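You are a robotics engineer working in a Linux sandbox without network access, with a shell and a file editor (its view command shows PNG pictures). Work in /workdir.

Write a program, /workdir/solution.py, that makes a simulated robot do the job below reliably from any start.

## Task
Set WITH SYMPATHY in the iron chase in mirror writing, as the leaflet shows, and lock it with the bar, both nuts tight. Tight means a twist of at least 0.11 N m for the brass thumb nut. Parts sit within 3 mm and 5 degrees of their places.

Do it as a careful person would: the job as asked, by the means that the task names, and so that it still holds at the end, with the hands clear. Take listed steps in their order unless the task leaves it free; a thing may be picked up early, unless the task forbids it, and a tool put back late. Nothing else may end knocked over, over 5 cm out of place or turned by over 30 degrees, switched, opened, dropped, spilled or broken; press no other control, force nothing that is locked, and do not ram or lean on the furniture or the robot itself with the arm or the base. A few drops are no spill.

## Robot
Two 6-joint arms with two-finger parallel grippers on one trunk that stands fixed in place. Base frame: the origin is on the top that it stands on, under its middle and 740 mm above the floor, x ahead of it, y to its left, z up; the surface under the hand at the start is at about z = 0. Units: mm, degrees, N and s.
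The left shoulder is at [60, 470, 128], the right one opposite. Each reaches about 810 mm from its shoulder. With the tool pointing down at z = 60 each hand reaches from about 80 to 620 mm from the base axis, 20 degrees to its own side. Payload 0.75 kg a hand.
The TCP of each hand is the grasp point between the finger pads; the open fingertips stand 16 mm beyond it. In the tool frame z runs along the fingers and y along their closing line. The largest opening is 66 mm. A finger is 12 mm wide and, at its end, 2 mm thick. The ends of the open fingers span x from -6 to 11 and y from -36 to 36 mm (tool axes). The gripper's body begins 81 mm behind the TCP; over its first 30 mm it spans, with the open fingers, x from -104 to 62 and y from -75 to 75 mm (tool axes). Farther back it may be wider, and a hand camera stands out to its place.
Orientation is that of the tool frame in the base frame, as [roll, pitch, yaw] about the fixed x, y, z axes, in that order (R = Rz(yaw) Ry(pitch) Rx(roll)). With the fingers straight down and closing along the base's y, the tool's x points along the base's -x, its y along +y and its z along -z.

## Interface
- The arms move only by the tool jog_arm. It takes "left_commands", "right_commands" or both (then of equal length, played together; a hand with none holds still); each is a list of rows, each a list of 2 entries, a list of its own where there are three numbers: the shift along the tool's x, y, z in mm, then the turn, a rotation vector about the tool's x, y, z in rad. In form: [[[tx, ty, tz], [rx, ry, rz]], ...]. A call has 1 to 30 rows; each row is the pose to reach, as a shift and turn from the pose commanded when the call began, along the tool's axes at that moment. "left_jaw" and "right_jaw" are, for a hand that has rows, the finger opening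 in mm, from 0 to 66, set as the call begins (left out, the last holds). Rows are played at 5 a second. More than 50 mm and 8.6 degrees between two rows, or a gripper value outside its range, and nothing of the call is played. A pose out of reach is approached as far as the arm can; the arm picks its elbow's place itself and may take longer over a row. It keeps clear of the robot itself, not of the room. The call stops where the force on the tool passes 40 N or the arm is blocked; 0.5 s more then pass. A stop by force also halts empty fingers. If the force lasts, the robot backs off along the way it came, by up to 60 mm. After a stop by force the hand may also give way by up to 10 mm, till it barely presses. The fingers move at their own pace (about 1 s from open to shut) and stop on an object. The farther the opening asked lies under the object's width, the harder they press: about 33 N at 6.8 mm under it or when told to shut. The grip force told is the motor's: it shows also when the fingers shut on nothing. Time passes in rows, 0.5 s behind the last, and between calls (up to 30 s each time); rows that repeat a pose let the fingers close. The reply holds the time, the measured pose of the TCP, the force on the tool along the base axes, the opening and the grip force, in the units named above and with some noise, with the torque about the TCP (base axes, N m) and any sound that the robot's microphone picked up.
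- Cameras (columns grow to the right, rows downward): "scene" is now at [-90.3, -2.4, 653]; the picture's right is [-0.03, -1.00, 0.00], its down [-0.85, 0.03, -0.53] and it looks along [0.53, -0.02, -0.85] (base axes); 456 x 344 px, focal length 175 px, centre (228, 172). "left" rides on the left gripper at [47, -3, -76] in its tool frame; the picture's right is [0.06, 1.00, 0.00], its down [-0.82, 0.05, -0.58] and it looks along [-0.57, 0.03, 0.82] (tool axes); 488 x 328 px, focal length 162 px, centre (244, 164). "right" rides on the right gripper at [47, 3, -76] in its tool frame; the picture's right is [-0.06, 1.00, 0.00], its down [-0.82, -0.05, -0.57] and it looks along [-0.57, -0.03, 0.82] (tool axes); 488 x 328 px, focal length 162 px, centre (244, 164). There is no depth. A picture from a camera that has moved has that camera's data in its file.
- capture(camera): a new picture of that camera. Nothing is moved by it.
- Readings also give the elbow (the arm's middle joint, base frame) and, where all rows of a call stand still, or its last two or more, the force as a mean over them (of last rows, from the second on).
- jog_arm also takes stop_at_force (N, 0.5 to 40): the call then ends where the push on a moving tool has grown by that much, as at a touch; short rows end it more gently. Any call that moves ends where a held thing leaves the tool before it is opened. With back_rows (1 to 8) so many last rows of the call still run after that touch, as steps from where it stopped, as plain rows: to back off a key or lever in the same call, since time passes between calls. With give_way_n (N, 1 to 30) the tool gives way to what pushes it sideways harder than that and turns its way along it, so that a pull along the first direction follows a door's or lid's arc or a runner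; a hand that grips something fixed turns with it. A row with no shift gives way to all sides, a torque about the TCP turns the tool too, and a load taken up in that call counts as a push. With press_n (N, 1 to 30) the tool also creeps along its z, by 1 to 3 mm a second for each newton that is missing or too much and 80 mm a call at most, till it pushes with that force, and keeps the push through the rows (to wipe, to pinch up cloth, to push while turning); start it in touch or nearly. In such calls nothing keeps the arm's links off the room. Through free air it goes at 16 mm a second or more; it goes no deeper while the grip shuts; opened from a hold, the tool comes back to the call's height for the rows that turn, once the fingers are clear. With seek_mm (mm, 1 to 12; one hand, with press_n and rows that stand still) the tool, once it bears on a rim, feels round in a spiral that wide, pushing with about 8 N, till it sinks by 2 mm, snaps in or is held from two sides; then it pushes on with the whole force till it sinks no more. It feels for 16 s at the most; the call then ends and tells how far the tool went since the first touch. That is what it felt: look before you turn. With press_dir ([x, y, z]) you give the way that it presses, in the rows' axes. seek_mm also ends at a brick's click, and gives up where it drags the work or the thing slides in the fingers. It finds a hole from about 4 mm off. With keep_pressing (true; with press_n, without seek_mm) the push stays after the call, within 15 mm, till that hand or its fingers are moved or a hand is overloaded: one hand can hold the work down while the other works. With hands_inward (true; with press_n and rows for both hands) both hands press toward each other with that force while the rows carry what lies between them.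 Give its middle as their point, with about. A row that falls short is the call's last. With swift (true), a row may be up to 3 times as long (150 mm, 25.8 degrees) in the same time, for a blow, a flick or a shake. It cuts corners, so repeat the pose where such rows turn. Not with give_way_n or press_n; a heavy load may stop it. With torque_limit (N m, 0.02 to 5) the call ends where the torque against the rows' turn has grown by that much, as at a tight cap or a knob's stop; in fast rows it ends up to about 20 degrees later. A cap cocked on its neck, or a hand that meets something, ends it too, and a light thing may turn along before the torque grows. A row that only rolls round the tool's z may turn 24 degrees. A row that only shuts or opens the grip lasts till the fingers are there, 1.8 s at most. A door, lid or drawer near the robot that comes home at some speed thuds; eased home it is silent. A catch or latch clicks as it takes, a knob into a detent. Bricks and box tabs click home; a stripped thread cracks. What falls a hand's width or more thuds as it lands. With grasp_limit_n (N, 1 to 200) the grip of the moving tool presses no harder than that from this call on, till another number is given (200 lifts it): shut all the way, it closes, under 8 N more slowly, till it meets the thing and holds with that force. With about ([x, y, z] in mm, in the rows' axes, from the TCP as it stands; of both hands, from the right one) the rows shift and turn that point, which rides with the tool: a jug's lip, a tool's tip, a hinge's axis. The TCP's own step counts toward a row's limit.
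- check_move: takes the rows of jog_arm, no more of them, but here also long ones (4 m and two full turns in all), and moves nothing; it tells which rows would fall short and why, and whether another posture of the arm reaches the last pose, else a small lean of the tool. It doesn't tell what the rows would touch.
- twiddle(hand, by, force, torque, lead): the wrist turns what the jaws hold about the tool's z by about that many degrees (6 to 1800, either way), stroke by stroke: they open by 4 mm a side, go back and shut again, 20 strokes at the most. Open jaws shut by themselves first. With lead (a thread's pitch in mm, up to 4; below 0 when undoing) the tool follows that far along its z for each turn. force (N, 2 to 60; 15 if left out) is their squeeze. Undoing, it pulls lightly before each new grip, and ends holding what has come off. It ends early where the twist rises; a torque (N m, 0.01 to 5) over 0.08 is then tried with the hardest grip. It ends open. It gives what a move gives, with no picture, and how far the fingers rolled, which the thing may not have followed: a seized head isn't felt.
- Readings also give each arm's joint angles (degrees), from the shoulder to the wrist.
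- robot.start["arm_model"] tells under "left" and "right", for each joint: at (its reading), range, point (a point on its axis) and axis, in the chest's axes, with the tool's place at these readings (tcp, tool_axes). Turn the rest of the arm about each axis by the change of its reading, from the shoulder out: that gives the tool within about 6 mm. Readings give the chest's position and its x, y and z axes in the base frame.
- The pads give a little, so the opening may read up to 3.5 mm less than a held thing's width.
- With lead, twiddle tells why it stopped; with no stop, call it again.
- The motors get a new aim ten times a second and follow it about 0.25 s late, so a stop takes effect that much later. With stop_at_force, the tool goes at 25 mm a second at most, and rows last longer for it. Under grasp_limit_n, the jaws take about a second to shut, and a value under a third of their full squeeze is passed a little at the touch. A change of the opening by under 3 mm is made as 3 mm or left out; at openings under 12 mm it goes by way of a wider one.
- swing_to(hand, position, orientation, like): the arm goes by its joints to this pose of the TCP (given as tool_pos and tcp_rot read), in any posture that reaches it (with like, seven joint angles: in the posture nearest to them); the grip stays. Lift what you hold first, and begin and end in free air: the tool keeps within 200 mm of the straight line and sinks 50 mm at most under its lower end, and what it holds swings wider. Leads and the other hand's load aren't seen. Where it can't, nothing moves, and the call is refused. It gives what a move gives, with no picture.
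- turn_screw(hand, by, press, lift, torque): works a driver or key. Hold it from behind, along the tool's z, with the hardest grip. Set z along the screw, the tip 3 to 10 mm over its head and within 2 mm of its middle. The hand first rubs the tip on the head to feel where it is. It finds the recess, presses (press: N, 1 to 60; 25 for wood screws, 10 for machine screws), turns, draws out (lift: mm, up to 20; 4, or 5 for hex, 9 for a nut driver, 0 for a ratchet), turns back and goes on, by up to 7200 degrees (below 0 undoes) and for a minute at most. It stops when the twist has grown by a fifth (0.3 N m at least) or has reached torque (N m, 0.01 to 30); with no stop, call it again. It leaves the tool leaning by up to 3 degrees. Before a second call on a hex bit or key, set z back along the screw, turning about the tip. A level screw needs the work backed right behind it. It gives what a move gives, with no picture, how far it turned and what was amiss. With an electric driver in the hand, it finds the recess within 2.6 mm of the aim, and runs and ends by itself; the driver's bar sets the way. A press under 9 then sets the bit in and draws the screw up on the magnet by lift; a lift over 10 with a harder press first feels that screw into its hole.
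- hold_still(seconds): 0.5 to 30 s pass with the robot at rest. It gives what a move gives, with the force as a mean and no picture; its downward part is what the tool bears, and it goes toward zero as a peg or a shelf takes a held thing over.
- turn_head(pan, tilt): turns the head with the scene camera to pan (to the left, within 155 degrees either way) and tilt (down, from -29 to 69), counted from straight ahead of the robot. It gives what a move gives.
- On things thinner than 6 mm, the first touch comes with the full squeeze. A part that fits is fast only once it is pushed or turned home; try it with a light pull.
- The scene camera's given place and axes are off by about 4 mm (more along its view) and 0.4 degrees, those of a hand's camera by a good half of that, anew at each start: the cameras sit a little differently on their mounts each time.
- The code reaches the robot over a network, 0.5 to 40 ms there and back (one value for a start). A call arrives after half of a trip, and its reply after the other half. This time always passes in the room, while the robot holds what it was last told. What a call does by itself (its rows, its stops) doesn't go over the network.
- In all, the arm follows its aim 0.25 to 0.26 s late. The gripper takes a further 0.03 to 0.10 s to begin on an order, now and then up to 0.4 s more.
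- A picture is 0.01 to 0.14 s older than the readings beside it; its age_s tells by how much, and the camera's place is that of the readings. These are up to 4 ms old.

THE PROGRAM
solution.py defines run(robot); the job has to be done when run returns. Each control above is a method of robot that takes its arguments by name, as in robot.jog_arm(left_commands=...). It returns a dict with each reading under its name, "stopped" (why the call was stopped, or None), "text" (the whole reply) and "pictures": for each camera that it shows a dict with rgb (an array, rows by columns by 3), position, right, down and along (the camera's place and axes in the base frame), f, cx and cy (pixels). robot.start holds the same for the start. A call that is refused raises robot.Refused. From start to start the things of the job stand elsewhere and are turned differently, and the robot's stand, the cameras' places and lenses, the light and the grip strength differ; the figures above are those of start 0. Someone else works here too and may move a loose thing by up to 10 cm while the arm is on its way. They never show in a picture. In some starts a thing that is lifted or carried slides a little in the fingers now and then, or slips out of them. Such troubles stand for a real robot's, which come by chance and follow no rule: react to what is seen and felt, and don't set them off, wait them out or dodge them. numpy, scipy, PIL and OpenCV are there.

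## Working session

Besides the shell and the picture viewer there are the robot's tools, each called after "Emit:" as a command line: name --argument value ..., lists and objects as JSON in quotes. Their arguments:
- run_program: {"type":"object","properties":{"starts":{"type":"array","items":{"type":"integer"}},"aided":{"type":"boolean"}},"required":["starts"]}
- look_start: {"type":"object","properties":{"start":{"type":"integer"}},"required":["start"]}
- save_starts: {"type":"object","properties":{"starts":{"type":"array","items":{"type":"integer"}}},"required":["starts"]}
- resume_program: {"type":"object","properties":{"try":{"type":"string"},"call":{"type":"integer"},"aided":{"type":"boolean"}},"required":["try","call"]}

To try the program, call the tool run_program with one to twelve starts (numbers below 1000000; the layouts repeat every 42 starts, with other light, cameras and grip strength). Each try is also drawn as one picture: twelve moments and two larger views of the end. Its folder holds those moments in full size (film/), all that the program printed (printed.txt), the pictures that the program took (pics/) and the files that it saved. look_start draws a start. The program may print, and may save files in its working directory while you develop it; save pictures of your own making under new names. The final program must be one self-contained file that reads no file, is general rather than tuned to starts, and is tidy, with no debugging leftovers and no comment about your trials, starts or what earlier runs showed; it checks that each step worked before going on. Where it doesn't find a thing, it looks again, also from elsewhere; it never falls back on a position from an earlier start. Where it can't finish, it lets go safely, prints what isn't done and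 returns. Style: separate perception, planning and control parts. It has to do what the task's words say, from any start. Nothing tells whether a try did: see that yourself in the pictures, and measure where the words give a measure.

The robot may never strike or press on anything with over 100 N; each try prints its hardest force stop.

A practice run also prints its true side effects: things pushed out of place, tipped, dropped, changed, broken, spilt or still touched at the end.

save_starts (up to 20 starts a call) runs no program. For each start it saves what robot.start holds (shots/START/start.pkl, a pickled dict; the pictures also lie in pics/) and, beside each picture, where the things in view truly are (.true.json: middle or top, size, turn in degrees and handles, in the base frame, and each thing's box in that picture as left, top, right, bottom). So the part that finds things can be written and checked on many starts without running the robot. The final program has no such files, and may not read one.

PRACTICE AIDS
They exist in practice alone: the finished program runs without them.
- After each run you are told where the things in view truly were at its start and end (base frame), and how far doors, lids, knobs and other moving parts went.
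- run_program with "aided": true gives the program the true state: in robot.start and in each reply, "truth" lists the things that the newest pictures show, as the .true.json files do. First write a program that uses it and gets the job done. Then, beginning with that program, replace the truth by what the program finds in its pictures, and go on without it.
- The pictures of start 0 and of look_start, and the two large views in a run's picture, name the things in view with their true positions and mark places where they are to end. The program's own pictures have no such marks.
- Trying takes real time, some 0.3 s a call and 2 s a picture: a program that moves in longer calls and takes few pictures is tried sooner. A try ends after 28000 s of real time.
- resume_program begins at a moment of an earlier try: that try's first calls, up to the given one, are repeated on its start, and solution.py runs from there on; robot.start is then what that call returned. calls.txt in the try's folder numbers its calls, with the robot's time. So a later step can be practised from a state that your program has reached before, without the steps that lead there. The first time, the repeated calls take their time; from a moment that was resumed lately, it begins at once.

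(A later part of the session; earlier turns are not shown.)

```bash
cd /workdir; cat src/60_plan.py src/70_arm.py
```

```text
SAFE_HEIGHT = 60.0
NEVER = np.inf
Grasp = collections.namedtuple('Grasp', 'hold width cost')
Pick = collections.namedtuple('Pick', 'cost arm grasp opening')
Move = collections.namedtuple('Move', 'cost part pick target rest')


def box_points(low, high, spacing, radius):
    """Points on a box's surface, each with the room that it needs."""
    points = lattice(*[np.linspace(a, b, int(np.ceil((b - a) / spacing)) + 1) for a, b in zip(low, high)])
    points = points[(np.isclose(points, low) | np.isclose(points, high)).any(1)]
    return np.c_[points, np.full(len(points), radius)]


@functools.lru_cache
def hand_points(opening):
    """The fingers at an opening, and the rail, camera, bracket and wrist behind them, in tool axes."""
    half = opening / 2
    finger = [box_points((-1.25 - 0.36 * back, half + 0.1 * back, TIP[2] - back),
                         (8.85 + 0.3 * back, half + 2 + 0.45 * back, TIP[2] - back + 1e-3), 4 + back / 4, back / 25)
              for back in (0, 3, 6, 10, 15, 20, 26, 33, 41, 50, 62)]
    finger = np.vstack(finger + [box_points((-28, half + 8, -81), (29, half + 40, -47), 20, 4)])
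    body = [((-25, -77, -110), (25, 77, -81)), ((25, -25, -100), (65, 25, -76)),
            ((-110, -30, -150), (-55, 30, -102)), ((-40, -50, -220), (40, 50, -110))]
    return np.vstack([finger, finger * (1, -1, 1, 1)] + [box_points(low, high, 22, 6) for low, high in body])


def load_points(shape, held):
    points = box_points(-shape.half, shape.half, 12, 0)
    return np.c_[apply(held, points[:, :3]), points[:, 3]]


def clearance(tool, points, solids):
    """The least room between points that ride on the tool and the table or one of the solids."""
    places = apply(tool, points[:, :3])
    least, low, high = (places[:, 2] - points[:, 3]).min(), places.min(0) - 20, places.max(0) + 20
    for frame, half in solids:
        extent = np.abs(frame[:3, :3]) @ half
        if (frame[:3, 3] + extent > low).all() and (frame[:3, 3] - extent < high).all():
            beyond = np.abs((places - frame[:3, 3]) @ frame[:3, :3]) - half
            least = min(least, (np.linalg.norm(np.maximum(beyond, 0), axis=1) - points[:, 3]).min())
    return least


def grasp_at(tip, closing, approach, width, cost):
    return Grasp(pose(np.c_[np.cross(closing, approach), closing, approach], tip) @ shift(*-TIP), width, cost)


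def shallow_grasps(shape, axis, top, depth, pitches):
    """Grasps from above whose fingertips reach just so deep, as the chase's walls allow no more."""
    return [grasp_at((top - depth + 5 * abs(np.sin(pitch))) * UP, sign * np.eye(3)[axis],
                     turn(pitch * np.eye(3)[axis]) @ -UP, 2 * shape.half[axis], (pitch / (25 * DEG)) ** 2)
            for pitch in np.array(pitches) * DEG for sign in (-1, 1)]


def setting_grasps(shape):
    """The grasps in which a part can be put in its place."""
    if shape is NUT:
        return [grasp_at((NUT_HALF[2] - 15) * UP, rz(yaw)[:, 1], -UP, 2 * NUT_HALF[0], 0)._replace(
            hold=pose(rz(yaw) @ ry(np.pi), (NUT_HALF[2] - 15 + TIP[2]) * UP) @ shift(-1.5))
            for yaw in np.arange(0, 360, 30) * DEG]
    if shape in (STRIP, BAR):
        return shallow_grasps(shape, 0, shape.half[2], 7, (0, -12, 12, -24, 24))
    return shallow_grasps(shape, 1, shape.half[2] - GLYPH_HEIGHT, 6.3, (0, -10, 10, -20, 20, -30, 30))


def carrying_grasps(shape):
    """Grasps through a part's middle from all round it."""
    if shape is NUT:
        closings, tip = [(rz(yaw)[:, 0], 2 * NUT_HALF[0], 0) for yaw in np.arange(0, 180, 30) * DEG], 3 * UP
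    else:
        axes = (0, 2) if shape in (STRIP, BAR) else (0, 1, 2)
        closings, tip = [(np.eye(3)[axis], 2 * shape.half[axis], axis == 2) for axis in axes], -UP
    return [grasp_at(tip, sign * closing, turn(angle * closing) @ (np.array([1.0, 0, 0]) if closing[2] else -UP), width, cost)
            for closing, width, cost in closings for sign in (-1, 1) for angle in np.arange(0, 360, 10) * DEG]


def backed_off(tools, height=SAFE_HEIGHT + 18):
    """The poses from which the tool comes in along its fingers, and from which its camera sees the goal."""
    tips = tools[..., 2, 3] + tools[..., 2, :3] @ TIP
    result = np.array(tools)
    result[..., :3, 3] -= tools[..., :3, 2] * 48
    result[..., 2, 3] += np.maximum(height - tips + 48 * tools[..., 2, 2], 0)
    return result


class Planner:
    """Chooses grasps, resting places, ways and viewpoints that the arms reach and that touch nothing."""

    def __init__(self, bench, arms, base):
        self.bench, self.arms, self.base = bench, arms, base
        self.failures = []
        leaflet = shift(160, -40) @ pose(ry(14 * DEG)) @ shift(60, 0, 130), np.array([60, 240, 150])
        self.fixtures = [MAT_SOLID, leaflet, (base @ shift(z=300), np.array([50, 50, 300]))]
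        self.fixtures += [(shift(47, y, MAT_TOP + 4), np.array([3.5, 3.5, 4])) for y in (-152, 152)]
        for arm in arms:
            foot = base @ shift(*arm.chain.shoulder[:2])
            self.fixtures += [(foot @ pose(rz(yaw * DEG)), np.array([101, 42, 16])) for yaw in (0, 45, 90, 135)]
            self.fixtures += [(foot @ pose(rz(yaw * DEG)), np.array([58, 45, 160])) for yaw in (0, 60, 120)]

    def obstacles(self, *but):
        return self.fixtures + [solid for part in self.bench.parts if part not in but for solid in part.solids()]

    def strain(self, arm, tools):
        """What it costs an arm to work at these poses; infinite where it can't."""
        slack = np.minimum(arm.chain.slack(arm.solve(tools)), arm.chain.slack(arm.solve(backed_off(tools))))
        tilt = np.arccos(np.clip(-tools[..., 2, 2], -1, 1))
        wrist = tools[..., :2, 3] - 130 * tools[..., :2, 2]
        crowding = sum(np.exp((160 - np.linalg.norm(wrist - column[:2, 3], axis=-1)) / 30)
                       for column in (self.base, arm.calibration.shoulder))
        cost = 3 * np.exp(-np.maximum(slack, 0) / (7 * DEG)) + (tilt / (30 * DEG)) ** 2 + np.minimum(crowding, 5)
        for failed_arm, failed in self.failures:
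            if failed_arm is arm:
                apart = np.linalg.norm((tools - failed)[..., :3, :] * (40, 40, 40, 1), axis=(-2, -1))
                cost = cost + 3 * np.exp(-(apart / 25) ** 2)
        return np.where((slack > 2 * DEG) & (tilt < 52 * DEG), cost, NEVER)

    def _arc(self, arm, start, end, points):
        """Postures from one to another, lifted where the hand or its load would sink on the way."""
        postures = np.linspace(start, end, 2 + int(np.abs(end - start)[:5].max() / (6 * DEG) + abs(end - start)[5] / (20 * DEG)))
        tools = np.array([arm.tool_at(joints) for joints in postures])
        lowest = (tools[:, 2, :3] @ points[:, :3].T).min(1) + tools[:, 2, 3]
        tools[1:-1, 2, 3] += np.maximum(min(SAFE_HEIGHT + 15, max(lowest[0], lowest[-1], SAFE_HEIGHT)) - lowest[1:-1], 0)
        return list(arm.solve(tools[1:]))

    def route(self, arm, start, goal, load=None, carried=None, before=(), after=()):
        """A free way from a posture to a tool pose, or None; the robot is asked about the whole trip."""
        points = hand_points(66) if load is None else np.vstack([hand_points(50), load])
        solids, end = self.obstacles(carried), arm.solve(goal)
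        ends = [arm.tool_at(start), goal]
        raised = [shift(z=max(150 - tool[2, 3], 0)) @ tool for tool in ends]
        central = [shift(x=np.clip(-10 - tool[0, 3], -110, 130)) @ tool for tool in raised]
        for vias in ([], raised, central, central[:1], central[1:]):
            stops = [start] + [arm.solve(tool) for tool in vias] + [end]
            if arm.chain.slack(np.array(stops[1:])).min() <= 0:
                continue
            path = [joints for a, b in zip(stops, stops[1:]) for joints in self._arc(arm, a, b, points)]
            if (arm.chain.slack(np.array(path)).min() > -4 * DEG
                    and all(clearance(arm.tool_at(joints), points, solids) > 3 for joints in path[:-1])
                    and arm.permits([*before, *path, *after])):
                return path
        return None

    def _pick(self, part, arm, grasp, cost):
        """The pick with the widest opening that leaves the fingers room, or None."""
        tool, solids = part.frame @ grasp.hold, self.obstacles(part)
        shut = clearance(tool, hand_points(round(grasp.width)), solids)
        for spare in (14, 9, 6) if shut > 1 else ():
            room = min(shut, clearance(tool, hand_points(round(grasp.width + spare)), solids))
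            if room > (1 if spare == 6 else min(shut - 0.5, 2.5)):
                return Pick(cost + 3 * np.exp(-room / 1.5) + (14 - spare) / 10, arm, grasp, round(grasp.width + spare))
        return None

    def _picks(self, part, grasps, extra=None):
        tools, picks = part.frame @ np.array([grasp.hold for grasp in grasps]), []
        for arm in self.arms:
            costs = self.strain(arm, tools) + [grasp.cost for grasp in grasps] + (extra[arm] if extra else 0)
            picks += [self._pick(part, arm, grasps[index], costs[index]) for index in np.nonzero(costs < NEVER)[0]]
        return sorted(filter(None, picks), key=lambda pick: pick.cost)

    def _workable(self, move):
        arm, hold = move.pick.arm, move.pick.grasp.hold
        take, leave = move.part.frame @ hold, move.target @ hold
        above, load = arm.solve(backed_off(take)), load_points(move.part.shape, inverse(hold))
        there = self.route(arm, arm.joints, backed_off(take), after=[arm.solve(take)])
        return there is not None and self.route(arm, above, shift(z=55) @ leave, load, move.part, there,
                                                [arm.solve(leave)]) is not None

    def _setting_costs(self, shape, goals):
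        """For each arm and setting grasp, the cheapest of the goals and its cost."""
        grasps = setting_grasps(shape)
        tools = np.array(goals)[:, None] @ np.array([grasp.hold for grasp in grasps])
        free = np.array([[clearance(tool, hand_points(40), self.fixtures) > 2 for tool in row] for row in tools])
        costs = {arm: np.where(free, self.strain(arm, tools), NEVER) for arm in self.arms}
        return grasps, {arm: cost.min(0) for arm, cost in costs.items()}, {arm: cost.argmin(0) for arm, cost in costs.items()}

    def direct(self, part, goals):
        """A move that takes a part straight to one of its goals, or None."""
        grasps, costs, best = self._setting_costs(part.shape, goals)
        for pick in self._picks(part, grasps, costs)[:8]:
            index = next(index for index, grasp in enumerate(grasps) if grasp is pick.grasp)
            move = Move(pick.cost, part, pick, goals[best[pick.arm][index]], None)
            if self._workable(move):
                return move
        return None

    def _free_spots(self, part):
        """Places on the mat with room round them, and a cost for how crowded each is."""
        spots = lattice(np.arange(-115.0, 116, 23), np.arange(-375.0, 376, 25), [MAT_TOP + 6])
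        room = (MAT_HALF + 25 - np.abs(spots[:, :2])).min(1)
        for frame, half in self.obstacles(part)[1:]:
            room = np.minimum(room, np.linalg.norm(np.maximum(np.abs(apply(inverse(frame), spots)) - half, 0), axis=1))
        return spots[room > 26] * (1, 1, 0), 4 * np.exp((26 - room[room > 26]) / 14)

    def _releases(self, part, picks, stance):
        """Ways to hold a part on or nearly on a face so that it settles there: cost, pick and its rotation."""
        half, releases = part.shape.half, []
        for pick in picks:
            closing = stance @ pick.grasp.hold[:3, 1]
            footing = 7 if part.shape is NUT else np.abs(np.cross(stance.T @ UP, pick.grasp.hold[:3, 1])) @ half
            steadiness = np.arctan2(footing, np.abs(stance[2]) @ half) - 15 * DEG
            for tilt in np.array([0, -10, 10, -20, 20] if footing < 30 else [0]) * DEG:
                rotation = turn(tilt * closing) @ stance
                slant = np.arccos(np.clip(-(rotation @ pick.grasp.hold[:3, 2])[2], -1, 1))
                if abs(tilt) <= max(steadiness, 0) and slant < 46 * DEG and abs(closing[2]) < 0.1:
                    releases.append((pick.cost + (tilt / (14 * DEG)) ** 2, slant, pick, rotation))
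        return releases

    def relay(self, part, goals=None):
        """A move that lays a part down elsewhere, upright if it can be, and best where it can then be set."""
        picks = self._picks(part, carrying_grasps(part.shape))
        spots, crowding = self._free_spots(part)
        yaws = np.arange(0, 360, 30) * DEG
        places = np.array([pose(rz(yaw), spot + MAT_TOP * UP) for spot in spots for yaw in yaws])
        ways = np.linalg.norm(places[:, :3, 3] - part.centre, axis=1)
        worth = np.repeat(crowding, len(yaws)) + ways / 400 + 2 * (ways < 30)
        if goals:
            grasps, costs, _ = self._setting_costs(part.shape, goals)
            tools = places[:, None] @ shift(z=part.shape.half[2]) @ np.array([grasp.hold for grasp in grasps])
            onward = [self.strain(arm, tools) + costs[arm] + [grasp.cost for grasp in grasps] for arm in self.arms]
            worth += np.minimum(np.min(onward, (0, 2)), 15) + np.linalg.norm(places[:, :3, 3] - goals[0][:3, 3], axis=1) / 400
        stances = [np.eye(3)] + [turned(angle) for turned in (ry, rx) for angle in (np.pi / 2, -np.pi / 2)] + [rx(np.pi)]
        for stance in stances[:1] if part.shape is STRIP else stances:
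            choices, rest = [], pose(stance, np.abs(stance[2]) @ part.shape.half * UP)
            for cost, _, pick, rotation in self._releases(part, picks, stance):
                release = pose(rotation, np.abs(rotation[2]) @ part.shape.half * UP)
                if part.shape is NUT and stance[2, 2] > 0.9:
                    release[2, 3] -= 5.8 * np.sin(lean(release))
                total = cost + worth + self.strain(pick.arm, places @ release @ pick.grasp.hold)
                choices += [(total[index], pick, places[index], release) for index in np.argsort(total)[:12]]
            solids, asked = self.obstacles(part), 0
            for cost, pick, place, release in sorted(choices, key=lambda choice: choice[0])[:400]:
                move = Move(cost, part, pick, place @ release, place @ rest)
                load = load_points(part.shape, np.eye(4))
                if (cost < NEVER and asked < 12
                        and clearance(move.target @ pick.grasp.hold, hand_points(round(pick.grasp.width + 10)), solids) > 1.5
                        and clearance(shift(z=3) @ move.target, load, solids[1:]) > 8):
                    asked += 1
                    if self._workable(move):
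                        return move
        return None

    def make_room(self, part):
        """A move that takes away a loose neighbour of a part that can't be gripped."""
        near = [other for other in self.bench.parts if other is not part and not other.set and other.shape is not CHASE]
        near.sort(key=lambda other: clearance(part.frame, load_points(part.shape, np.eye(4)) + (0, 0, 0, 0), other.solids()))
        return next(filter(None, map(self.relay, near[:3])), None)

    def viewpoints(self, points, normals, count, heights, tilts, pitch, seen=(), arms=None):
        """Picks arms and tool poses whose pictures together show these bits of surface best."""
        reach = 1.3 * max(heights)
        axes = [np.arange(low - reach, high + reach, pitch) for low, high in zip(points.min(0)[:2], points.max(0)[:2])]
        places = lattice(*axes, heights)
        places = places[(places[:, 0] > -230) & (places[:, 0] < 140)]
        rotations = [tool_down(yaw, tilt) for yaw in np.arange(0, 360, 30) * DEG for tilt in np.array(tilts) * DEG]
        tools = np.tile(np.array([pose(rotation) for rotation in rotations]), (len(places), 1, 1))
        tools[:, :3, 3] = np.repeat(places, len(rotations), axis=0)
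        arms = arms or self.arms
        strains = np.array([self.strain(arm, tools) + 0.5 * arm.parked for arm in arms])
        usable = np.nonzero(strains.min(0) < 6)[0]
        usable = RANDOM.permutation(usable)[:int(1.2e6 / len(points))]
        tools, strain, takers = tools[usable], strains.min(0)[usable], strains.argmin(0)[usable]

        def shown(cameras):
            sight = np.float32(points)[None] - np.float32(cameras[:, None, :3, 3])
            distance = np.linalg.norm(sight, axis=-1)
            x, y, z = np.moveaxis(sight @ np.float32(cameras[:, :3, :3]), -1, 0)
            free = (np.abs(x) < 1.3 * z) & (np.abs(y) < 0.9 * z) & ((y < -0.3 * z) | (np.abs(x) < 0.22 * z + 0.25 * np.maximum(y, 0)))
            facing = np.maximum(-(sight * np.float32(normals)).sum(-1) / distance, 0)
            return free * (facing * 150 / np.maximum(distance, 130)) ** 2

        showing = shown(tools @ np.array([arm.calibration.mount for arm in arms])[takers])
        need = np.exp(-1.5 * shown(np.array([view.frame for view in seen])).sum(0)) if seen else np.ones(len(points))
        showing, chosen, solids = 1 - np.exp(-1.5 * showing), [], self.obstacles()
        for _ in range(count):
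            merit = showing @ np.float32(need) * np.exp(-strain / 12)
            for index in np.argsort(-merit)[:40]:
                arm, strain[index] = arms[takers[index]], NEVER
                if clearance(tools[index], hand_points(66), solids) > 12 and self.route(arm, arm.joints, tools[index]):
                    chosen.append((arm, tools[index]))
                    need = need * (1 - showing[index])
                    break
        return chosen


# ======================================================================================================
# Control
# ======================================================================================================

class Trouble(Exception):
    """A step didn't go as planned."""


class Arm:
    """Moves one arm to true poses, allowing for its calibration and its joints' sag and friction."""

    def __init__(self, robot, name, base):
        self.robot, self.name = robot, name
        start, picture = robot.start, robot.start['pictures'][name]
        self.chain = Chain(start['arm_model'][name], start['chest position'])
        self.joints, self.opening = self.chain.solve(self.chain.start), start[name + '_opening']
        self.calibration = Calibration(self.chain, base, inverse(self.chain.start) @ reported_pose(picture),
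                                       (picture['f'], picture['cx'], picture['cy']), self.joints)
        self.aim = self.joints.copy()
        self.bias = np.zeros(6)
        self.anchor = np.eye(4)
        self.reply = start
        self.in_step = self.parked = False

    def tool_at(self, joints):
        return self.anchor @ self.calibration.tool(joints)

    def tool(self):
        return self.tool_at(self.joints)

    def solve(self, tool):
        return self.calibration.joints(inverse(self.anchor) @ tool)

    def _read(self, reply):
        rotation = Rotation.from_euler('xyz', reply[self.name + '_tcp_rot'], degrees=True).as_matrix()
        joints = self.chain.solve(pose(rotation, reply[self.name + '_tool_pos']))
        self.joints = self.joints if np.isnan(joints).any() else joints
        self.opening, self.reply = reply[self.name + '_opening'], reply

    def _lag(self, joints, direction):
        """Where the joints come to rest, counted from their aim, after moving in these directions."""
        load = np.sin(joints[1])
        sag = np.array([0, 0.6 + 0.65 * load, 0.52, 0, -0.04, 0])
        friction = np.array([0.13, 0.44 + 0.47 * load, 0.38, 0.13, 0.19, 0.18])
        return (sag - direction * friction) * DEG + self.bias

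    def resume_aim(self):
        """After a stop the commanded pose isn't known; this sets it anew where the arm stands."""
        aim = self.joints - self._lag(self.joints, 0)
        frame = self.chain.forward(aim)
        angles = Rotation.from_matrix(frame[:3, :3]).as_euler('xyz', degrees=True)
        try:
            self._read(self.robot.swing_to(hand=self.name, position=frame[:3, 3].tolist(), orientation=angles.tolist()))
            self.aim, self.in_step = aim, True
        except self.robot.Refused:
            pass

    def _rows(self, aims):
        origin = inverse(self.chain.forward(self.aim))
        steps = [origin @ self.chain.forward(aim) for aim in aims]
        return {self.name + '_commands': [[step[:3, 3].tolist(), turn_vector(step[:3, :3]).tolist()] for step in steps]}

    def permits(self, path):
        """Asks the robot whether the arm stays clear of its own body on a path that comes near it."""
        if min(self.chain.links(joints)[2][-1, 0] for joints in path) > 290:
            return True
        some = [path[index] for index in np.unique(np.linspace(0, len(path) - 1, 29).round().astype(int))]
        try:
            reply = self.robot.check_move(**self._rows([joints - self._lag(joints, 0) for joints in some]))
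        except self.robot.Refused:
            return True
        return 'fall short' not in reply['text']

    def play(self, aims, **options):
        """Plays a list of joint aims as rows."""
        for first in range(0, len(aims), 30):
            batch = aims[first:first + 30]
            self._read(self.robot.jog_arm(**self._rows(batch), **options))
            self.aim = batch[-1]
            if self.reply['stopped'] or 'out of reach' in self.reply['text']:
                self.aim, self.in_step = self.joints, False
                raise Trouble(f"the {self.name} arm was stopped: {self.reply['stopped'] or 'out of reach'}")

    def follow(self, path, step=70.0, free=True, rest=0, **options):
        """Goes through the postures of a path, at most step mm a row, starting and ending gently."""
        corners = [self.joints] + list(path)
        dense = np.vstack([np.linspace(a, b, 10, endpoint=False) for a, b in zip(corners, corners[1:])] + [corners[-1]])
        frames = [self.chain.forward(joints) for joints in dense]
        gaps = np.array([difference(b, a) for a, b in zip(frames, frames[1:])])
        lengths = np.maximum(np.linalg.norm(gaps[:, :3], axis=1), 230 * np.linalg.norm(gaps[:, 3:], axis=1))
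        along = np.r_[0, np.cumsum(lengths + 1e-6)]
        count = int(np.ceil(along[-1] / step + 0.8))
        speeds = np.minimum(1, np.minimum(np.arange(1, count + 1) * 0.6, np.arange(count, 0, -1) * 0.4))
        marks = np.cumsum(speeds) / speeds.sum() * along[-1]
        postures = np.array([np.interp(marks, along, column) for column in dense.T]).T
        direction, aims = np.zeros(6), []
        for before, after in zip([self.joints] + list(postures), postures):
            direction = np.clip(direction + (after - before) / (0.08 * DEG), -1, 1)
            aims.append(after - self._lag(after, direction))
        self.play(aims + aims[-1:] * rest, swift=step > 22, **options)
        if free:
            moved = np.abs(direction) > 0.9
            self.bias += 0.3 * moved * np.clip(self.joints - postures[-1], -0.5 * DEG, 0.5 * DEG)

    def line(self, target):
        """The postures along the straight way from the tool's pose to a target."""
        start = self.tool()
        gap = difference(target, start)
        count = 1 + int(max(np.linalg.norm(gap[:3]) / 15, np.linalg.norm(gap[3:]) / (8 * DEG)))
        path = [self.solve(nudged(start, gap * i / count)) for i in range(1, count + 1)]
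        if self.chain.slack(np.array(path)).min() < -6 * DEG:
            raise Trouble(f'the {self.name} arm cannot reach that far')
        return path

    def miss(self, target, lever=60.0):
        gap = difference(target, self.tool())
        return max(np.linalg.norm(gap[:3]), lever * np.linalg.norm(gap[3:]))

    def settle(self, target, tolerance, tries=8):
        """Closes in on a near pose: joints that are well off are made to slip, the others to creep."""
        goal = self.solve(target)
        for _ in range(tries):
            if np.isnan(goal).any() or self.miss(target) < tolerance:
                break
            before = self.joints
            error = goal - before
            push = np.clip(error / (0.1 * DEG), -1, 1)
            kick = goal - self._lag(goal, push)
            self.play([kick, kick, goal - self._lag(goal, 0)])
            self.bias += 0.4 * (np.abs(push) == 1) * np.clip(self.joints - goal, -0.3 * DEG, 0.3 * DEG)
        return self.miss(target)

    def hold(self, rows=1, **options):
        self.play([self.aim] * rows, **options)

    def set_jaw(self, width, rows=1, **options):
        self.hold(rows, **{self.name + '_jaw': float(np.clip(width, 0, 66))}, **options)

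    def look(self, learn=True):
        """Takes a hand picture; where the mat places it, that also corrects the tool's pose nearby."""
        picture = self.robot.capture(camera=self.name)['pictures'][self.name]
        view = self.calibration.locate(picture, self.opening, learn)
        self.joints, view.picture = view.joints, picture
        self.anchor = view.frame @ inverse(self.calibration.tool(view.joints) @ self.calibration.mount)
        self.robot.note('view', hand=self.name, frame=view.frame, lens=view.lens, located=view.located, kind=KIND[0], mount=self.calibration.mount, opening=self.opening)  #dev
        return view
```

```bash
cd /workdir; cat dev/base.py dev/data.py dev/e_disc.py dev/xlib.py dev/x_survey.py dev/x_bar0.py dev/x_nut0.py; cat tmp/mk.py
```

```text
import numpy as np, pickle, time, cv2, os
from scipy.spatial.transform import Rotation as Rot
D=np.pi/180
def rx(a): c,s=np.cos(a),np.sin(a); return np.array([[1,0,0],[0,c,-s],[0,s,c]])
def ry(a): c,s=np.cos(a),np.sin(a); return np.array([[c,0,s],[0,1,0],[-s,0,c]])
def rz(a): c,s=np.cos(a),np.sin(a); return np.array([[c,-s,0],[s,c,0],[0,0,1]])
def pose(R=None,p=(0,0,0)):
    T=np.eye(4)
    if R is not None: T[:3,:3]=R
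    T[:3,3]=p; return T
def inv(T): return pose(T[:3,:3].T,-T[:3,:3].T@T[:3,3])
def rotvec(R): return Rot.from_matrix(R).as_rotvec()
def expm(v): return Rot.from_rotvec(v).as_matrix()
def down(yaw=0,tilt=0,side=0): return rz(yaw*D)@ry(np.pi-tilt*D)@rx(side*D)
def read_pose(r,h): return pose(Rot.from_euler('xyz',r[h+'_tcp_rot'],degrees=True).as_matrix(),r[h+'_tool_pos'])
def cam_pose(p):
    R=np.array([p['right'],p['down'],p['along']],float).T
    u,_,v=np.linalg.svd(R); return pose(u@v,p['position'])
class Kin:
    def __init__(s,start,h):
        m=start['arm_model'][h]; P=np.array(m['point'])+start['chest position']
        s.sh=P[1]; s.l1=np.linalg.norm(P[3]-P[1]); s.l2=np.linalg.norm(P[5]-P[3]); s.l3=np.linalg.norm(np.array(m['tcp'])+start['chest position']-P[5])
        s.lo=np.array([-175,-104+11.31,2-11.31,-175,-105,-175])*D; s.hi=np.array([175,70+11.31,178-11.31,175,126,175])*D
    def frames(s,q):
        R1=rz(q[0]); R2=R1@ry(q[1]); R3=R2@ry(q[2]); R4=R3@rz(q[3]); R5=R4@ry(q[4]); R6=R5@rz(q[5])
        e=s.sh+s.l1*R2[:,2]; w=e+s.l2*R3[:,2]
        return pose(R6,w+s.l3*R6[:,2]),np.array([R1[:,2],R1[:,1],R1[:,1],R3[:,2],R4[:,1],R5[:,2]]),np.array([s.sh,s.sh,e,w,w,w])
    def fk(s,q): return s.frames(q)[0]
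    def jac(s,q):
        T,a,p=s.frames(q); return np.vstack([np.cross(a,T[:3,3]-p).T,a.T])
    def ik(s,T):
        w=T[:3,3]-s.l3*T[:3,2]-s.sh; r=np.hypot(w[0],w[1]); d=np.linalg.norm(w)
        c=(d*d-s.l1**2-s.l2**2)/(2*s.l1*s.l2)
        if abs(c)>1: return None
        q3=np.arccos(c); q1=np.arctan2(w[1],w[0]); q2=np.arctan2(r,w[2])-np.arctan2(s.l2*np.sin(q3),s.l1+s.l2*c)
        M=(rz(q1)@ry(q2+q3)).T@T[:3,:3]
        return np.array([q1,q2,q3,np.arctan2(M[1,2],M[0,2]),np.arccos(np.clip(M[2,2],-1,1)),np.arctan2(M[2,1],-M[2,0])])
class Logged:
    """wraps robot; appends every call to log.pkl (pictures by file index)"""
    def __init__(s,robot):
        s._r=robot; s.start=robot.start; s.Refused=robot.Refused; s._f=open('log.pkl','wb'); s._n=0; s._dump('start',{},robot.start)
    def _dump(s,n,k,r):
        if isinstance(r,dict):
            r={a:b for a,b in r.items()}
            if 'pictures' in r: r['pictures']={c:{a:(cv2.imencode('.png',b)[1] if a=='rgb' else b) for a,b in p.items()} for c,p in r['pictures'].items()}
        pickle.dump((n,k,r),s._f); s._f.flush()
    def note(s,name,**k): s._dump('note:'+name,k,None)
    def __getattr__(s,name):
        def f(**k):
            try: r=getattr(s._r,name)(**k)
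            except s.Refused as e:
                s._dump('refused:'+name,k,str(e)); raise
            s._dump(name,k,r); return r
        return f
def load(path,pics=True):
    out=[]
    with open(path+'/log.pkl','rb') as f:
        while True:
            try: n,k,r=pickle.load(f)
            except (EOFError,pickle.UnpicklingError): break
            if pics and isinstance(r,dict):
                for p in r.get('pictures',{}).values(): p['rgb']=cv2.imdecode(p['rgb'],1)
            out.append((n,k,r))
    return out
class Arm0:
    def __init__(s,robot,h):
        s.r=robot; s.h=h; s.k=Kin(robot.start,h); s.cmd=None
    def swing(s,T):
        r=s.r.swing_to(hand=s.h,position=[float(v) for v in T[:3,3]],orientation=[float(v) for v in Rot.from_matrix(T[:3,:3]).as_euler('xyz',degrees=True)])
        s.cmd=T; s.r.note('cmd',h=s.h,T=T); return r
    def rows(s,Ts,**k):
        r=None
        for i in range(0,len(Ts),30):
            rows=[]
            for T in Ts[i:i+30]:
                d=inv(s.cmd)@T; rows.append([d[:3,3].tolist(),rotvec(d[:3,:3]).tolist()])
            r=s.r.jog_arm(**{s.h+'_commands':rows},**k); s.cmd=Ts[i:i+30][-1]; s.r.note('cmd',h=s.h,T=s.cmd)
        return r
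    def go(s,T,step=45,turn=8,**k):
        a,b=s.k.ik(s.cmd),s.k.ik(T); n=1
        while True:
            Ts=[s.k.fk(a+(b-a)*i/n) for i in range(n+1)]
            ds=[inv(x)@y for x,y in zip(Ts,Ts[1:])]
            if max(np.linalg.norm(d[:3,3]) for d in ds)<step and max(np.linalg.norm(rotvec(d[:3,:3])) for d in ds)<turn*D: break
            n+=1
        return s.rows(Ts[1:],**k)
    def jaw(s,w,n=5,**k): return s.rows([s.cmd]*n,**{s.h+'_jaw':w},**k)
import sys; sys.path.insert(0,'/workdir/dev')
from sol import *
from base import load
import glob,pickle,os
np.set_printoptions(precision=2,suppress=True,linewidth=200)
def dataset(d):
    L=load(d); st=L[0][2]; views=[]; fingers=[]; calib={}; last=None
    yc=None
    for n,k,r in L:
        if n=='capture': last=r['pictures'].get(k['camera'])
        if n=='note:view':
            v=View(last['rgb'],k['frame'],k['lens']); v.hand=k['hand']; v.kind=k['kind']; v.located=k['located']; v.opening=k.get('opening',66.); v.mount=k.get('mount'); views.append(v)
        if n=='note:fingers': fingers.append(dict(k,rgb=last['rgb']))
        if n=='note:calib': calib[k['hand']]=k
    for v in views:
        if v.mount is None and v.hand in calib: v.mount=calib[v.hand]['mount']
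    yc=min((-65,-15,35,85,135,235),key=lambda y:abs(y-find_y(st)))
    truth=[dict(t,centre=np.array(t['centre'])-[340,yc,0]) for t in st.get('truth',[])]
    return dict(views=views,fingers=fingers,calib=calib,truth=truth,yc=yc,start=st)
def find_y(st):
    return [t for t in st['truth'] if 'chase' in t['name']][0]['centre'][1]
def ortho(v,x0,x1,y0,y1,z,s=6):
    xs=np.arange(x1,x0,-1/s); ys=np.arange(y1,y0,-1/s)
    P=np.stack([*np.meshgrid(xs,ys,indexing='ij'),np.full((len(xs),len(ys)),z)],-1)
    uv=(v.project(P)-.5).astype(np.float32)
    return cv2.remap(v.rgb,uv[...,0],uv[...,1],cv2.INTER_CUBIC)
def montage(ims,cols,out):
    h=max(i.shape[0] for i in ims);w=max(i.shape[1] for i in ims)
    ims=[cv2.copyMakeBorder(np.ascontiguousarray(i),0,h-i.shape[0]+2,0,w-i.shape[1]+2,0) for i in ims]
    while len(ims)%cols: ims.append(np.zeros_like(ims[0]))
    cv2.imwrite(out,np.vstack([np.hstack(ims[i:i+cols]) for i in range(0,len(ims),cols)])[...,::-1])
_S={}
def scene(n):
    if not _S: _S.update(pickle.load(open('/workdir/tmp/set.pkl','rb')))
    if n is None: return sorted(_S)
    D=_S[n]; V=[]
    for d in D['views']:
        v=View(cv2.imdecode(d['rgb'],1),d['frame'].copy(),d['lens']); v.hand,v.kind,v.mount,v.opening=d['hand'],d['kind'],d['mount'],d['opening']; v.located=True; V.append(v)
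    cast={h:np.median([c for c in (v.colour_cast() for v in V if v.hand==h) if c is not None],0) for h in ('left','right')}
    for v in V: v.classify(cast[v.hand],v.mount,v.opening)
    return V,D['truth'],D['yc']
PAL=np.uint8([[0,0,0],[0,90,0],[150,150,150],[90,90,200],[255,170,80],[255,255,0]])
def crop(v,p,mm,size=150,rgb=None):
    p=np.array(p,float); u=v.project(p); d=((p-v.frame[:3,3])@v.frame[:3,2]); s=size/2/(mm*v.lens[0]/d)
    M=np.array([[-s,0,size/2+s*(u[0]-.5)],[0,-s,size/2+s*(u[1]-.5)]]); return cv2.warpAffine(v.rgb if rgb is None else rgb,M,(size,size),flags=cv2.INTER_CUBIC)
def show(views,frame,half=None,part=None,size=130,mm=38,labels=False,solids=[]):
    ims=[]
    for v in views:
        p=frame[:3,3]; u=v.project(p); d=((p-v.frame[:3,3])@v.frame[:3,2]); s=size/2/(mm*v.lens[0]/d)
        im=crop(v,p,mm,size,PAL[v.labels] if labels else np.uint8(255*(v.rgb/255.)**.7)).copy(); to=lambda P:np.int32((size/2-s*(v.project(P)-u))*8)
        if part is not None:
            for q in to(apply(frame,visible_edges(v,part.shape.edges,frame,solids)[:,:3])): cv2.circle(im,tuple(map(int,q)),5,(255,0,0),-1,cv2.LINE_AA,3)
        elif half is not None:
            c=to(apply(frame,Silhouettes.SIGNS*half))
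            for a,b in Silhouettes.EDGES: cv2.line(im,tuple(map(int,c[a])),tuple(map(int,c[b])),(255,0,0),1,cv2.LINE_AA,3)
        ims.append(im)
    return ims
def mosaic(V,z=15,s=1,x0=-240,x1=260,y0=-520,y1=520):
    xs=np.arange(x1,x0,-1/s); ys=np.arange(y1,y0,-1/s)
    P=np.stack([*np.meshgrid(xs,ys,indexing='ij'),np.full((len(xs),len(ys)),z)],-1); acc=0; W=1e-30
    for v in V:
        d=v.frame[:3,3]-P; w=(unit(d)[...,2]**12*(v.labels_at(P.reshape(-1,3)).reshape(P.shape[:2])>0))[...,None]**2
        uv=(v.project(P)-.5).astype(np.float32); acc=acc+w*cv2.remap(v.rgb,uv,None,cv2.INTER_LINEAR); W=W+w
    return np.uint8(acc/W)
import sys,time; sys.path.insert(0,'/workdir/dev')
from data import *
cv2.setNumThreads(1)
def key(t): return 'butterfly' if 'butter' in t['name'] else t['name'].split()[1].upper() if 'letter' in t['name'] else t['name'].split()[-1]
def desc(p): return f"{p.shape.name}({p.centre[0]:.0f},{p.centre[1]:.0f},{p.centre[2]:.0f}) y{heading(p.frame)/DEG:.0f} t{lean(p.frame)/DEG:.0f} m{p.match:.2f} g{p.gain:.0f} v{len(p.views)}{'F' if p.flat else ''}"
def compare(n,B,T,dt,verbose=False):
    left=list(B.parts); bad=[]
    for t in T:
        p=min(left,key=lambda p:np.linalg.norm(p.centre[:2]-t['centre'][:2])); d=np.linalg.norm(p.centre[:2]-t['centre'][:2])
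        td=f"{key(t)}{t['centre']} y{t['yaw']} t{t['tilt']}"
        if d>8: bad.append('MISSED '+td); continue
        left.remove(p); per=180 if key(t) in ('I','strip') else 360
        dy=(heading(p.frame)/DEG-t['yaw']-(90 if key(t) in('chase','strip') else 0)+per/2)%per-per/2
        if p.shape.name!=key(t) or d>2 or abs(lean(p.frame)/DEG-t['tilt'])>4 or (abs(dy)>4 and t['tilt']<10): bad.append(f"{td} -> {desc(p)}")
    print(n,f'{dt:.1f}s',len(B.parts),'min m %.2f'%min(p.match for p in B.parts),'| extra:','; '.join(desc(p) for p in left))
    for b in bad: print('     ',b)
if __name__=='__main__':
  for n in [int(a) for a in sys.argv[1:] if a.isdigit()] or scene(None):
    V,T,yc=scene(n); B=Bench(); t0=time.time()
    if 'all' not in sys.argv: V=[v for v in V if v.kind=='survey']
    B.discover(V,(-230,-500),(175,500),*([lambda s,pl,p:print('   ',s,pl,p and desc(p))] if 'v' in sys.argv else []))
    compare(n,B,T,time.time()-t0)
def setup(robot):
    mat=find_mat(robot.start['pictures']['scene'])
    arms=[Arm(robot,n,inverse(mat)) for n in ('left','right')]
    for a in arms: a.resume_aim(); park(a)
    robot.turn_head(pan=150,tilt=-20); robot.capture(camera='scene')
    a=arms[0]
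    for x,y,yaw in ((-20,330,-50),(60,260,20),(-80,200,-20),(60,130,-60),(0,0,0),(-60,60,-90),(40,100,60)):
        a.follow([a.solve(pose(tool_down(yaw*DEG),(x,y,130)))],rest=1); snap(a,'survey')
    return arms
def park(a):
    a.follow([a.chain.solve(pose(tool_down(0),a.chain.shoulder+[250,0,90]))])
def snap(a,kind,learn=True):
    v=a.look(learn); a.robot.note('view',hand=a.name,frame=v.frame,lens=v.lens,located=v.located,kind=kind,mount=v.mount,opening=v.opening); return v
def rep(a,label,T=None):
    r=a.reply; t=a.tool()
    say(label,'t',r['clock'],'tool',t[:3,3],'' if T is None else difference(t,T)*[1,1,1,57.3,57.3,57.3],'F',r[a.name+'_wrist_force'],r[a.name+'_torque'],'o',r[a.name+'_opening'],r[a.name+'_grasp_force'],'q-aim',(a.joints-a.aim)/DEG,[l for l in r['text'].split('\n') if not l.startswith(('left_','right_','clock','chest','head','left joints','right joints'))])
def truth(a,*names):
    r=a.robot.hold_still(seconds=0.5); a._read(r)
    for t in r.get('truth',[]):
        if any(n in t['name'] for n in names): say('   ',t['name'],np.array(t['centre'])-[340,135,0],t['yaw'],t['tilt'],{k:v for k,v in t.items() if k not in ('name','centre','size','yaw','tilt')})
def down(x,y,tip,yaw,xoff=2): return pose(tool_down(yaw*DEG),(x,y,tip))@shift(-xoff,0,-16)
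def run(robot):
    t0=time.time(); c0=time.process_time()
    robot=Logged(robot); rng=np.random.default_rng(1)
    mat=find_mat(robot.start['pictures']['scene']); say('mat',mat[:2,3],heading(mat)/DEG)
    arms=[Arm(robot,n,inverse(mat)) for n in ('left','right')]
    def park(a):
        a.follow([a.chain.solve(pose(tool_down(0),a.chain.shoulder+[250,0,90]))])
    for a in arms: a.resume_aim(); park(a)
    robot.capture(camera='scene')
    st=[]
    for i,y in enumerate(np.linspace(-400,400,7)):
        for j,x in enumerate((-140,-20,100)[::1 if i%2 else -1]):
            st.append((x,y,[(50,0),(-50,-15),(10,12),(-15,0),(100,0),(-100,-10)][(i*4+j)%6]))
    for a in arms:
        mine=[]
        for x,y,(yaw,tilt) in st:
            d=[np.hypot(*(b.calibration.shoulder[:2,3]-[x,y])) for b in arms]
            if arms[int(np.argmin(d))] is a:
                for dy in (0,30,-30,60,-60):
                    q=a.solve(pose(tool_down((yaw+dy)*DEG,tilt*DEG),(x,y,130)))
                    if a.chain.slack(q)>5*DEG and min(d)>170: mine.append((q,x,y)); break
                else: say('skip',x,y)
        if a.name=='left': mine=mine[::-1]
        mine.sort(key=lambda m:0 if m[1]>-100 and abs(m[2])>390 else 1)
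        for q,x,y in mine:
            a.follow([q],rest=1); v=a.look(); robot.note('view',hand=a.name,frame=v.frame,lens=v.lens,located=v.located,kind='survey')
            say(a.name,x,round(y),v.located,len(a.calibration.sightings),difference(a.tool(),a.calibration.tool(a.joints))*[1,1,1,57,57,57],(a.joints-q)/DEG,a.bias/DEG)
        c=a.calibration; say(c.values[:6]/DEG,c.values[6:12]*100,c.values[12:15],c.values[15:18]/DEG,c.values[18:21],c.values[21:24]/DEG,c.values[24:]); say('mount sd',np.sqrt(np.diag(c.covariance))[18:21])
        # close-ups of true things, for shapes
        a.anchor=np.eye(4); n=0
        for t in sorted(robot.start['truth'],key=lambda t:t['centre'][1]):
            p=apply(inverse(mat),t['centre']); d=[np.hypot(*(b.calibration.shoulder[:2,3]-p[:2])) for b in arms]
            if arms[int(np.argmin(d))] is not a or min(d)<190: continue
            for k in range(20):
                yaw=rng.uniform(-150,150)*DEG; T=pose(tool_down(yaw),(p[0],p[1],72))@shift(-rng.uniform(5,30))
                q=a.solve(T)
                if a.chain.slack(q)>5*DEG and abs(q[5]-a.joints[5])<110*DEG and T[0,3]<150: break
            else: continue
            a.follow([q]); 
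            m0=a.miss(T); c1=a.reply['clock']; m=a.settle(T,0.6,6 if n%2 else 1); n+=1
            v=a.look(); robot.note('view',hand=a.name,frame=v.frame,lens=v.lens,located=v.located,kind='close')
            say('close',t['name'],v.located,'miss',round(m0,1),round(m,1),'t',round(a.reply['clock']-c1,1),difference(a.tool(),a.calibration.tool(a.joints))*[1,1,1,57,57,57],a.bias/DEG)
            a.anchor=np.eye(4)
        say(c.values[:6]/DEG,c.values[6:12]*100,c.values[12:15],c.values[15:18]/DEG,c.values[18:21],c.values[21:24]/DEG,c.values[24:]); say('mount sd',np.sqrt(np.diag(c.covariance))[18:21])
        a.follow(a.line(shift(z=60)@a.tool())); park(a)
        for w in (48,32,16,66): a.set_jaw(w,4); robot.capture(camera=a.name); robot.note('fingers',hand=a.name,opening=a.opening,mount=c.mount,lens=c.lens)
        robot.note('calib',hand=a.name,values=c.values,mount=c.mount,lens=c.lens,mat=mat)
    print('wall',round(time.time()-t0),'cpu',round(time.process_time()-c0))
def run(robot):
    robot=Logged(robot); a,b=setup(robot)
    G=down(71.8,0.2,16,-90); a.follow([a.solve(shift(z=50)@G)],left_jaw=36); snap(a,'pre'); a.follow(a.line(shift(z=14)@G),15); rep(a,'pre',shift(z=14)@G)
    a.follow(a.line(G),6); rep(a,'at',G); a.set_jaw(0,6); rep(a,'shut',G); snap(a,'held',False); held=inverse(a.tool())@pose(None,(71.8,0.2,26))
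    U=shift(z=70)@G; a.follow(a.line(U),15,rest=2); rep(a,'up',U); snap(a,'held',False); truth(a,'bar')
    for z in (70,55,46):
        P=pose(None,(-89.9,0.2,z+15))@inverse(held); a.follow(a.line(P),15,rest=1); snap(a,'over',False); rep(a,'over',P)
    a.settle(P,0.5,8); rep(a,'settled',P); snap(a,'over',False); truth(a,'bar')
    for z in (42,38,34,30,27):
        P=pose(None,(-89.9,0.2,z+15))@inverse(held); a.follow(a.line(P),3,free=False); rep(a,f'z{z}',P)
    snap(a,'over',False); truth(a,'bar','chase')
    a.set_jaw(36,4); rep(a,'open'); a.follow(a.line(shift(z=60)@a.tool()),15); snap(a,'after'); truth(a,'bar','chase')
    G=down(-43.8,272.3,22,-30,0); a.follow([a.solve(shift(z=50)@G)],left_jaw=40); snap(a,'pre'); a.follow(a.line(shift(z=14)@G),15); a.settle(shift(z=14)@G,0.7,5); rep(a,'pre',shift(z=14)@G)
    a.follow(a.line(G),6); rep(a,'at',G); a.set_jaw(0,6); rep(a,'shut',G); snap(a,'held',False); held=inverse(a.tool())@pose(a.tool()[:3,:3],(-43.8,272.3,32))
    say('held',held[:3,3]); held[1,3]=0
    U=shift(z=70)@G; a.follow(a.line(U),15,rest=2); snap(a,'held',False)
    for z in (70,55,45):
        P=pose(tool_down(-60*DEG),(-89.9,55.2,z+21))@inverse(held); a.follow(a.line(P),15,rest=1); snap(a,'over',False); rep(a,'over',P)
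    a.settle(P,0.5,8); rep(a,'settled',P); truth(a,'nut')
    for z in (42,39,36):
        P=pose(tool_down(-60*DEG),(-89.9,55.2,z+21))@inverse(held); a.follow(a.line(P),3,free=False); rep(a,f'z{z}',P)
    snap(a,'over',False); truth(a,'nut')
    for i in range(3):
        r=robot.twiddle(hand='left',by=1080,lead=1.0,torque=0.2); a._read(r); rep(a,'twiddle'); snap(a,'over',False); truth(a,'nut','bar')
    a.resume_aim(); a.follow(a.line(shift(z=60)@a.tool()),15); snap(a,'after'); truth(a,'bar','chase','nut')
def run(robot):
    robot=Logged(robot); a,b=setup(robot)
    G=down(-43.8,272.3,14,-30,1); a.follow([a.solve(shift(z=60)@G)],left_jaw=40); snap(a,'pre'); a.follow(a.line(shift(z=22)@G),15); a.settle(shift(z=22)@G,0.7,5); rep(a,'pre',shift(z=22)@G)
    a.follow(a.line(G),6); rep(a,'at',G); a.set_jaw(0,6); rep(a,'shut',G); snap(a,'held',False); held=inverse(a.tool())@pose(a.tool()[:3,:3],(-43.8,272.3,32))
    say('held',held[:3,3]); held[1,3]=0
    U=shift(z=70)@G; a.follow(a.line(U),15,rest=2); snap(a,'held',False)
    for z in (70,55,45):
        P=pose(tool_down(-60*DEG),(-89.9,55.2,z+21))@inverse(held); a.follow(a.line(P),15,rest=1); snap(a,'over',False); rep(a,'over',P)
    a.settle(P,0.5,8); rep(a,'settled',P); truth(a,'nut')
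    for z in (42,39,37):
        P=pose(tool_down(-60*DEG),(-89.9,55.2,z+21))@inverse(held); a.follow(a.line(P),3,free=False); rep(a,f'z{z}',P)
    snap(a,'over',False); truth(a,'nut')
    for i in range(3):
        r=robot.twiddle(hand='left',by=720,lead=1.0,torque=0.2); a._read(r); rep(a,'twiddle'); snap(a,'over',False); truth(a,'nut')
    a.resume_aim(); a.follow(a.line(shift(z=60)@a.tool()),15); snap(a,'after'); truth(a,'chase','nut')
import sys; sys.path.insert(0,'dev')
from data import *
out={}
for d in sorted(glob.glob('runs/009*')+glob.glob('runs/010*')):
    D=dataset(d)
    if not D['calib']: continue
    out[int(d.split('start')[1])]=dict(truth=D['truth'],yc=D['yc'],views=[dict(rgb=cv2.imencode('.png',v.rgb)[1],frame=v.frame,lens=v.lens,hand=v.hand,kind=v.kind,mount=v.mount,opening=66.) for v in D['views']])
pickle.dump(out,open('tmp/set.pkl','wb'))
```

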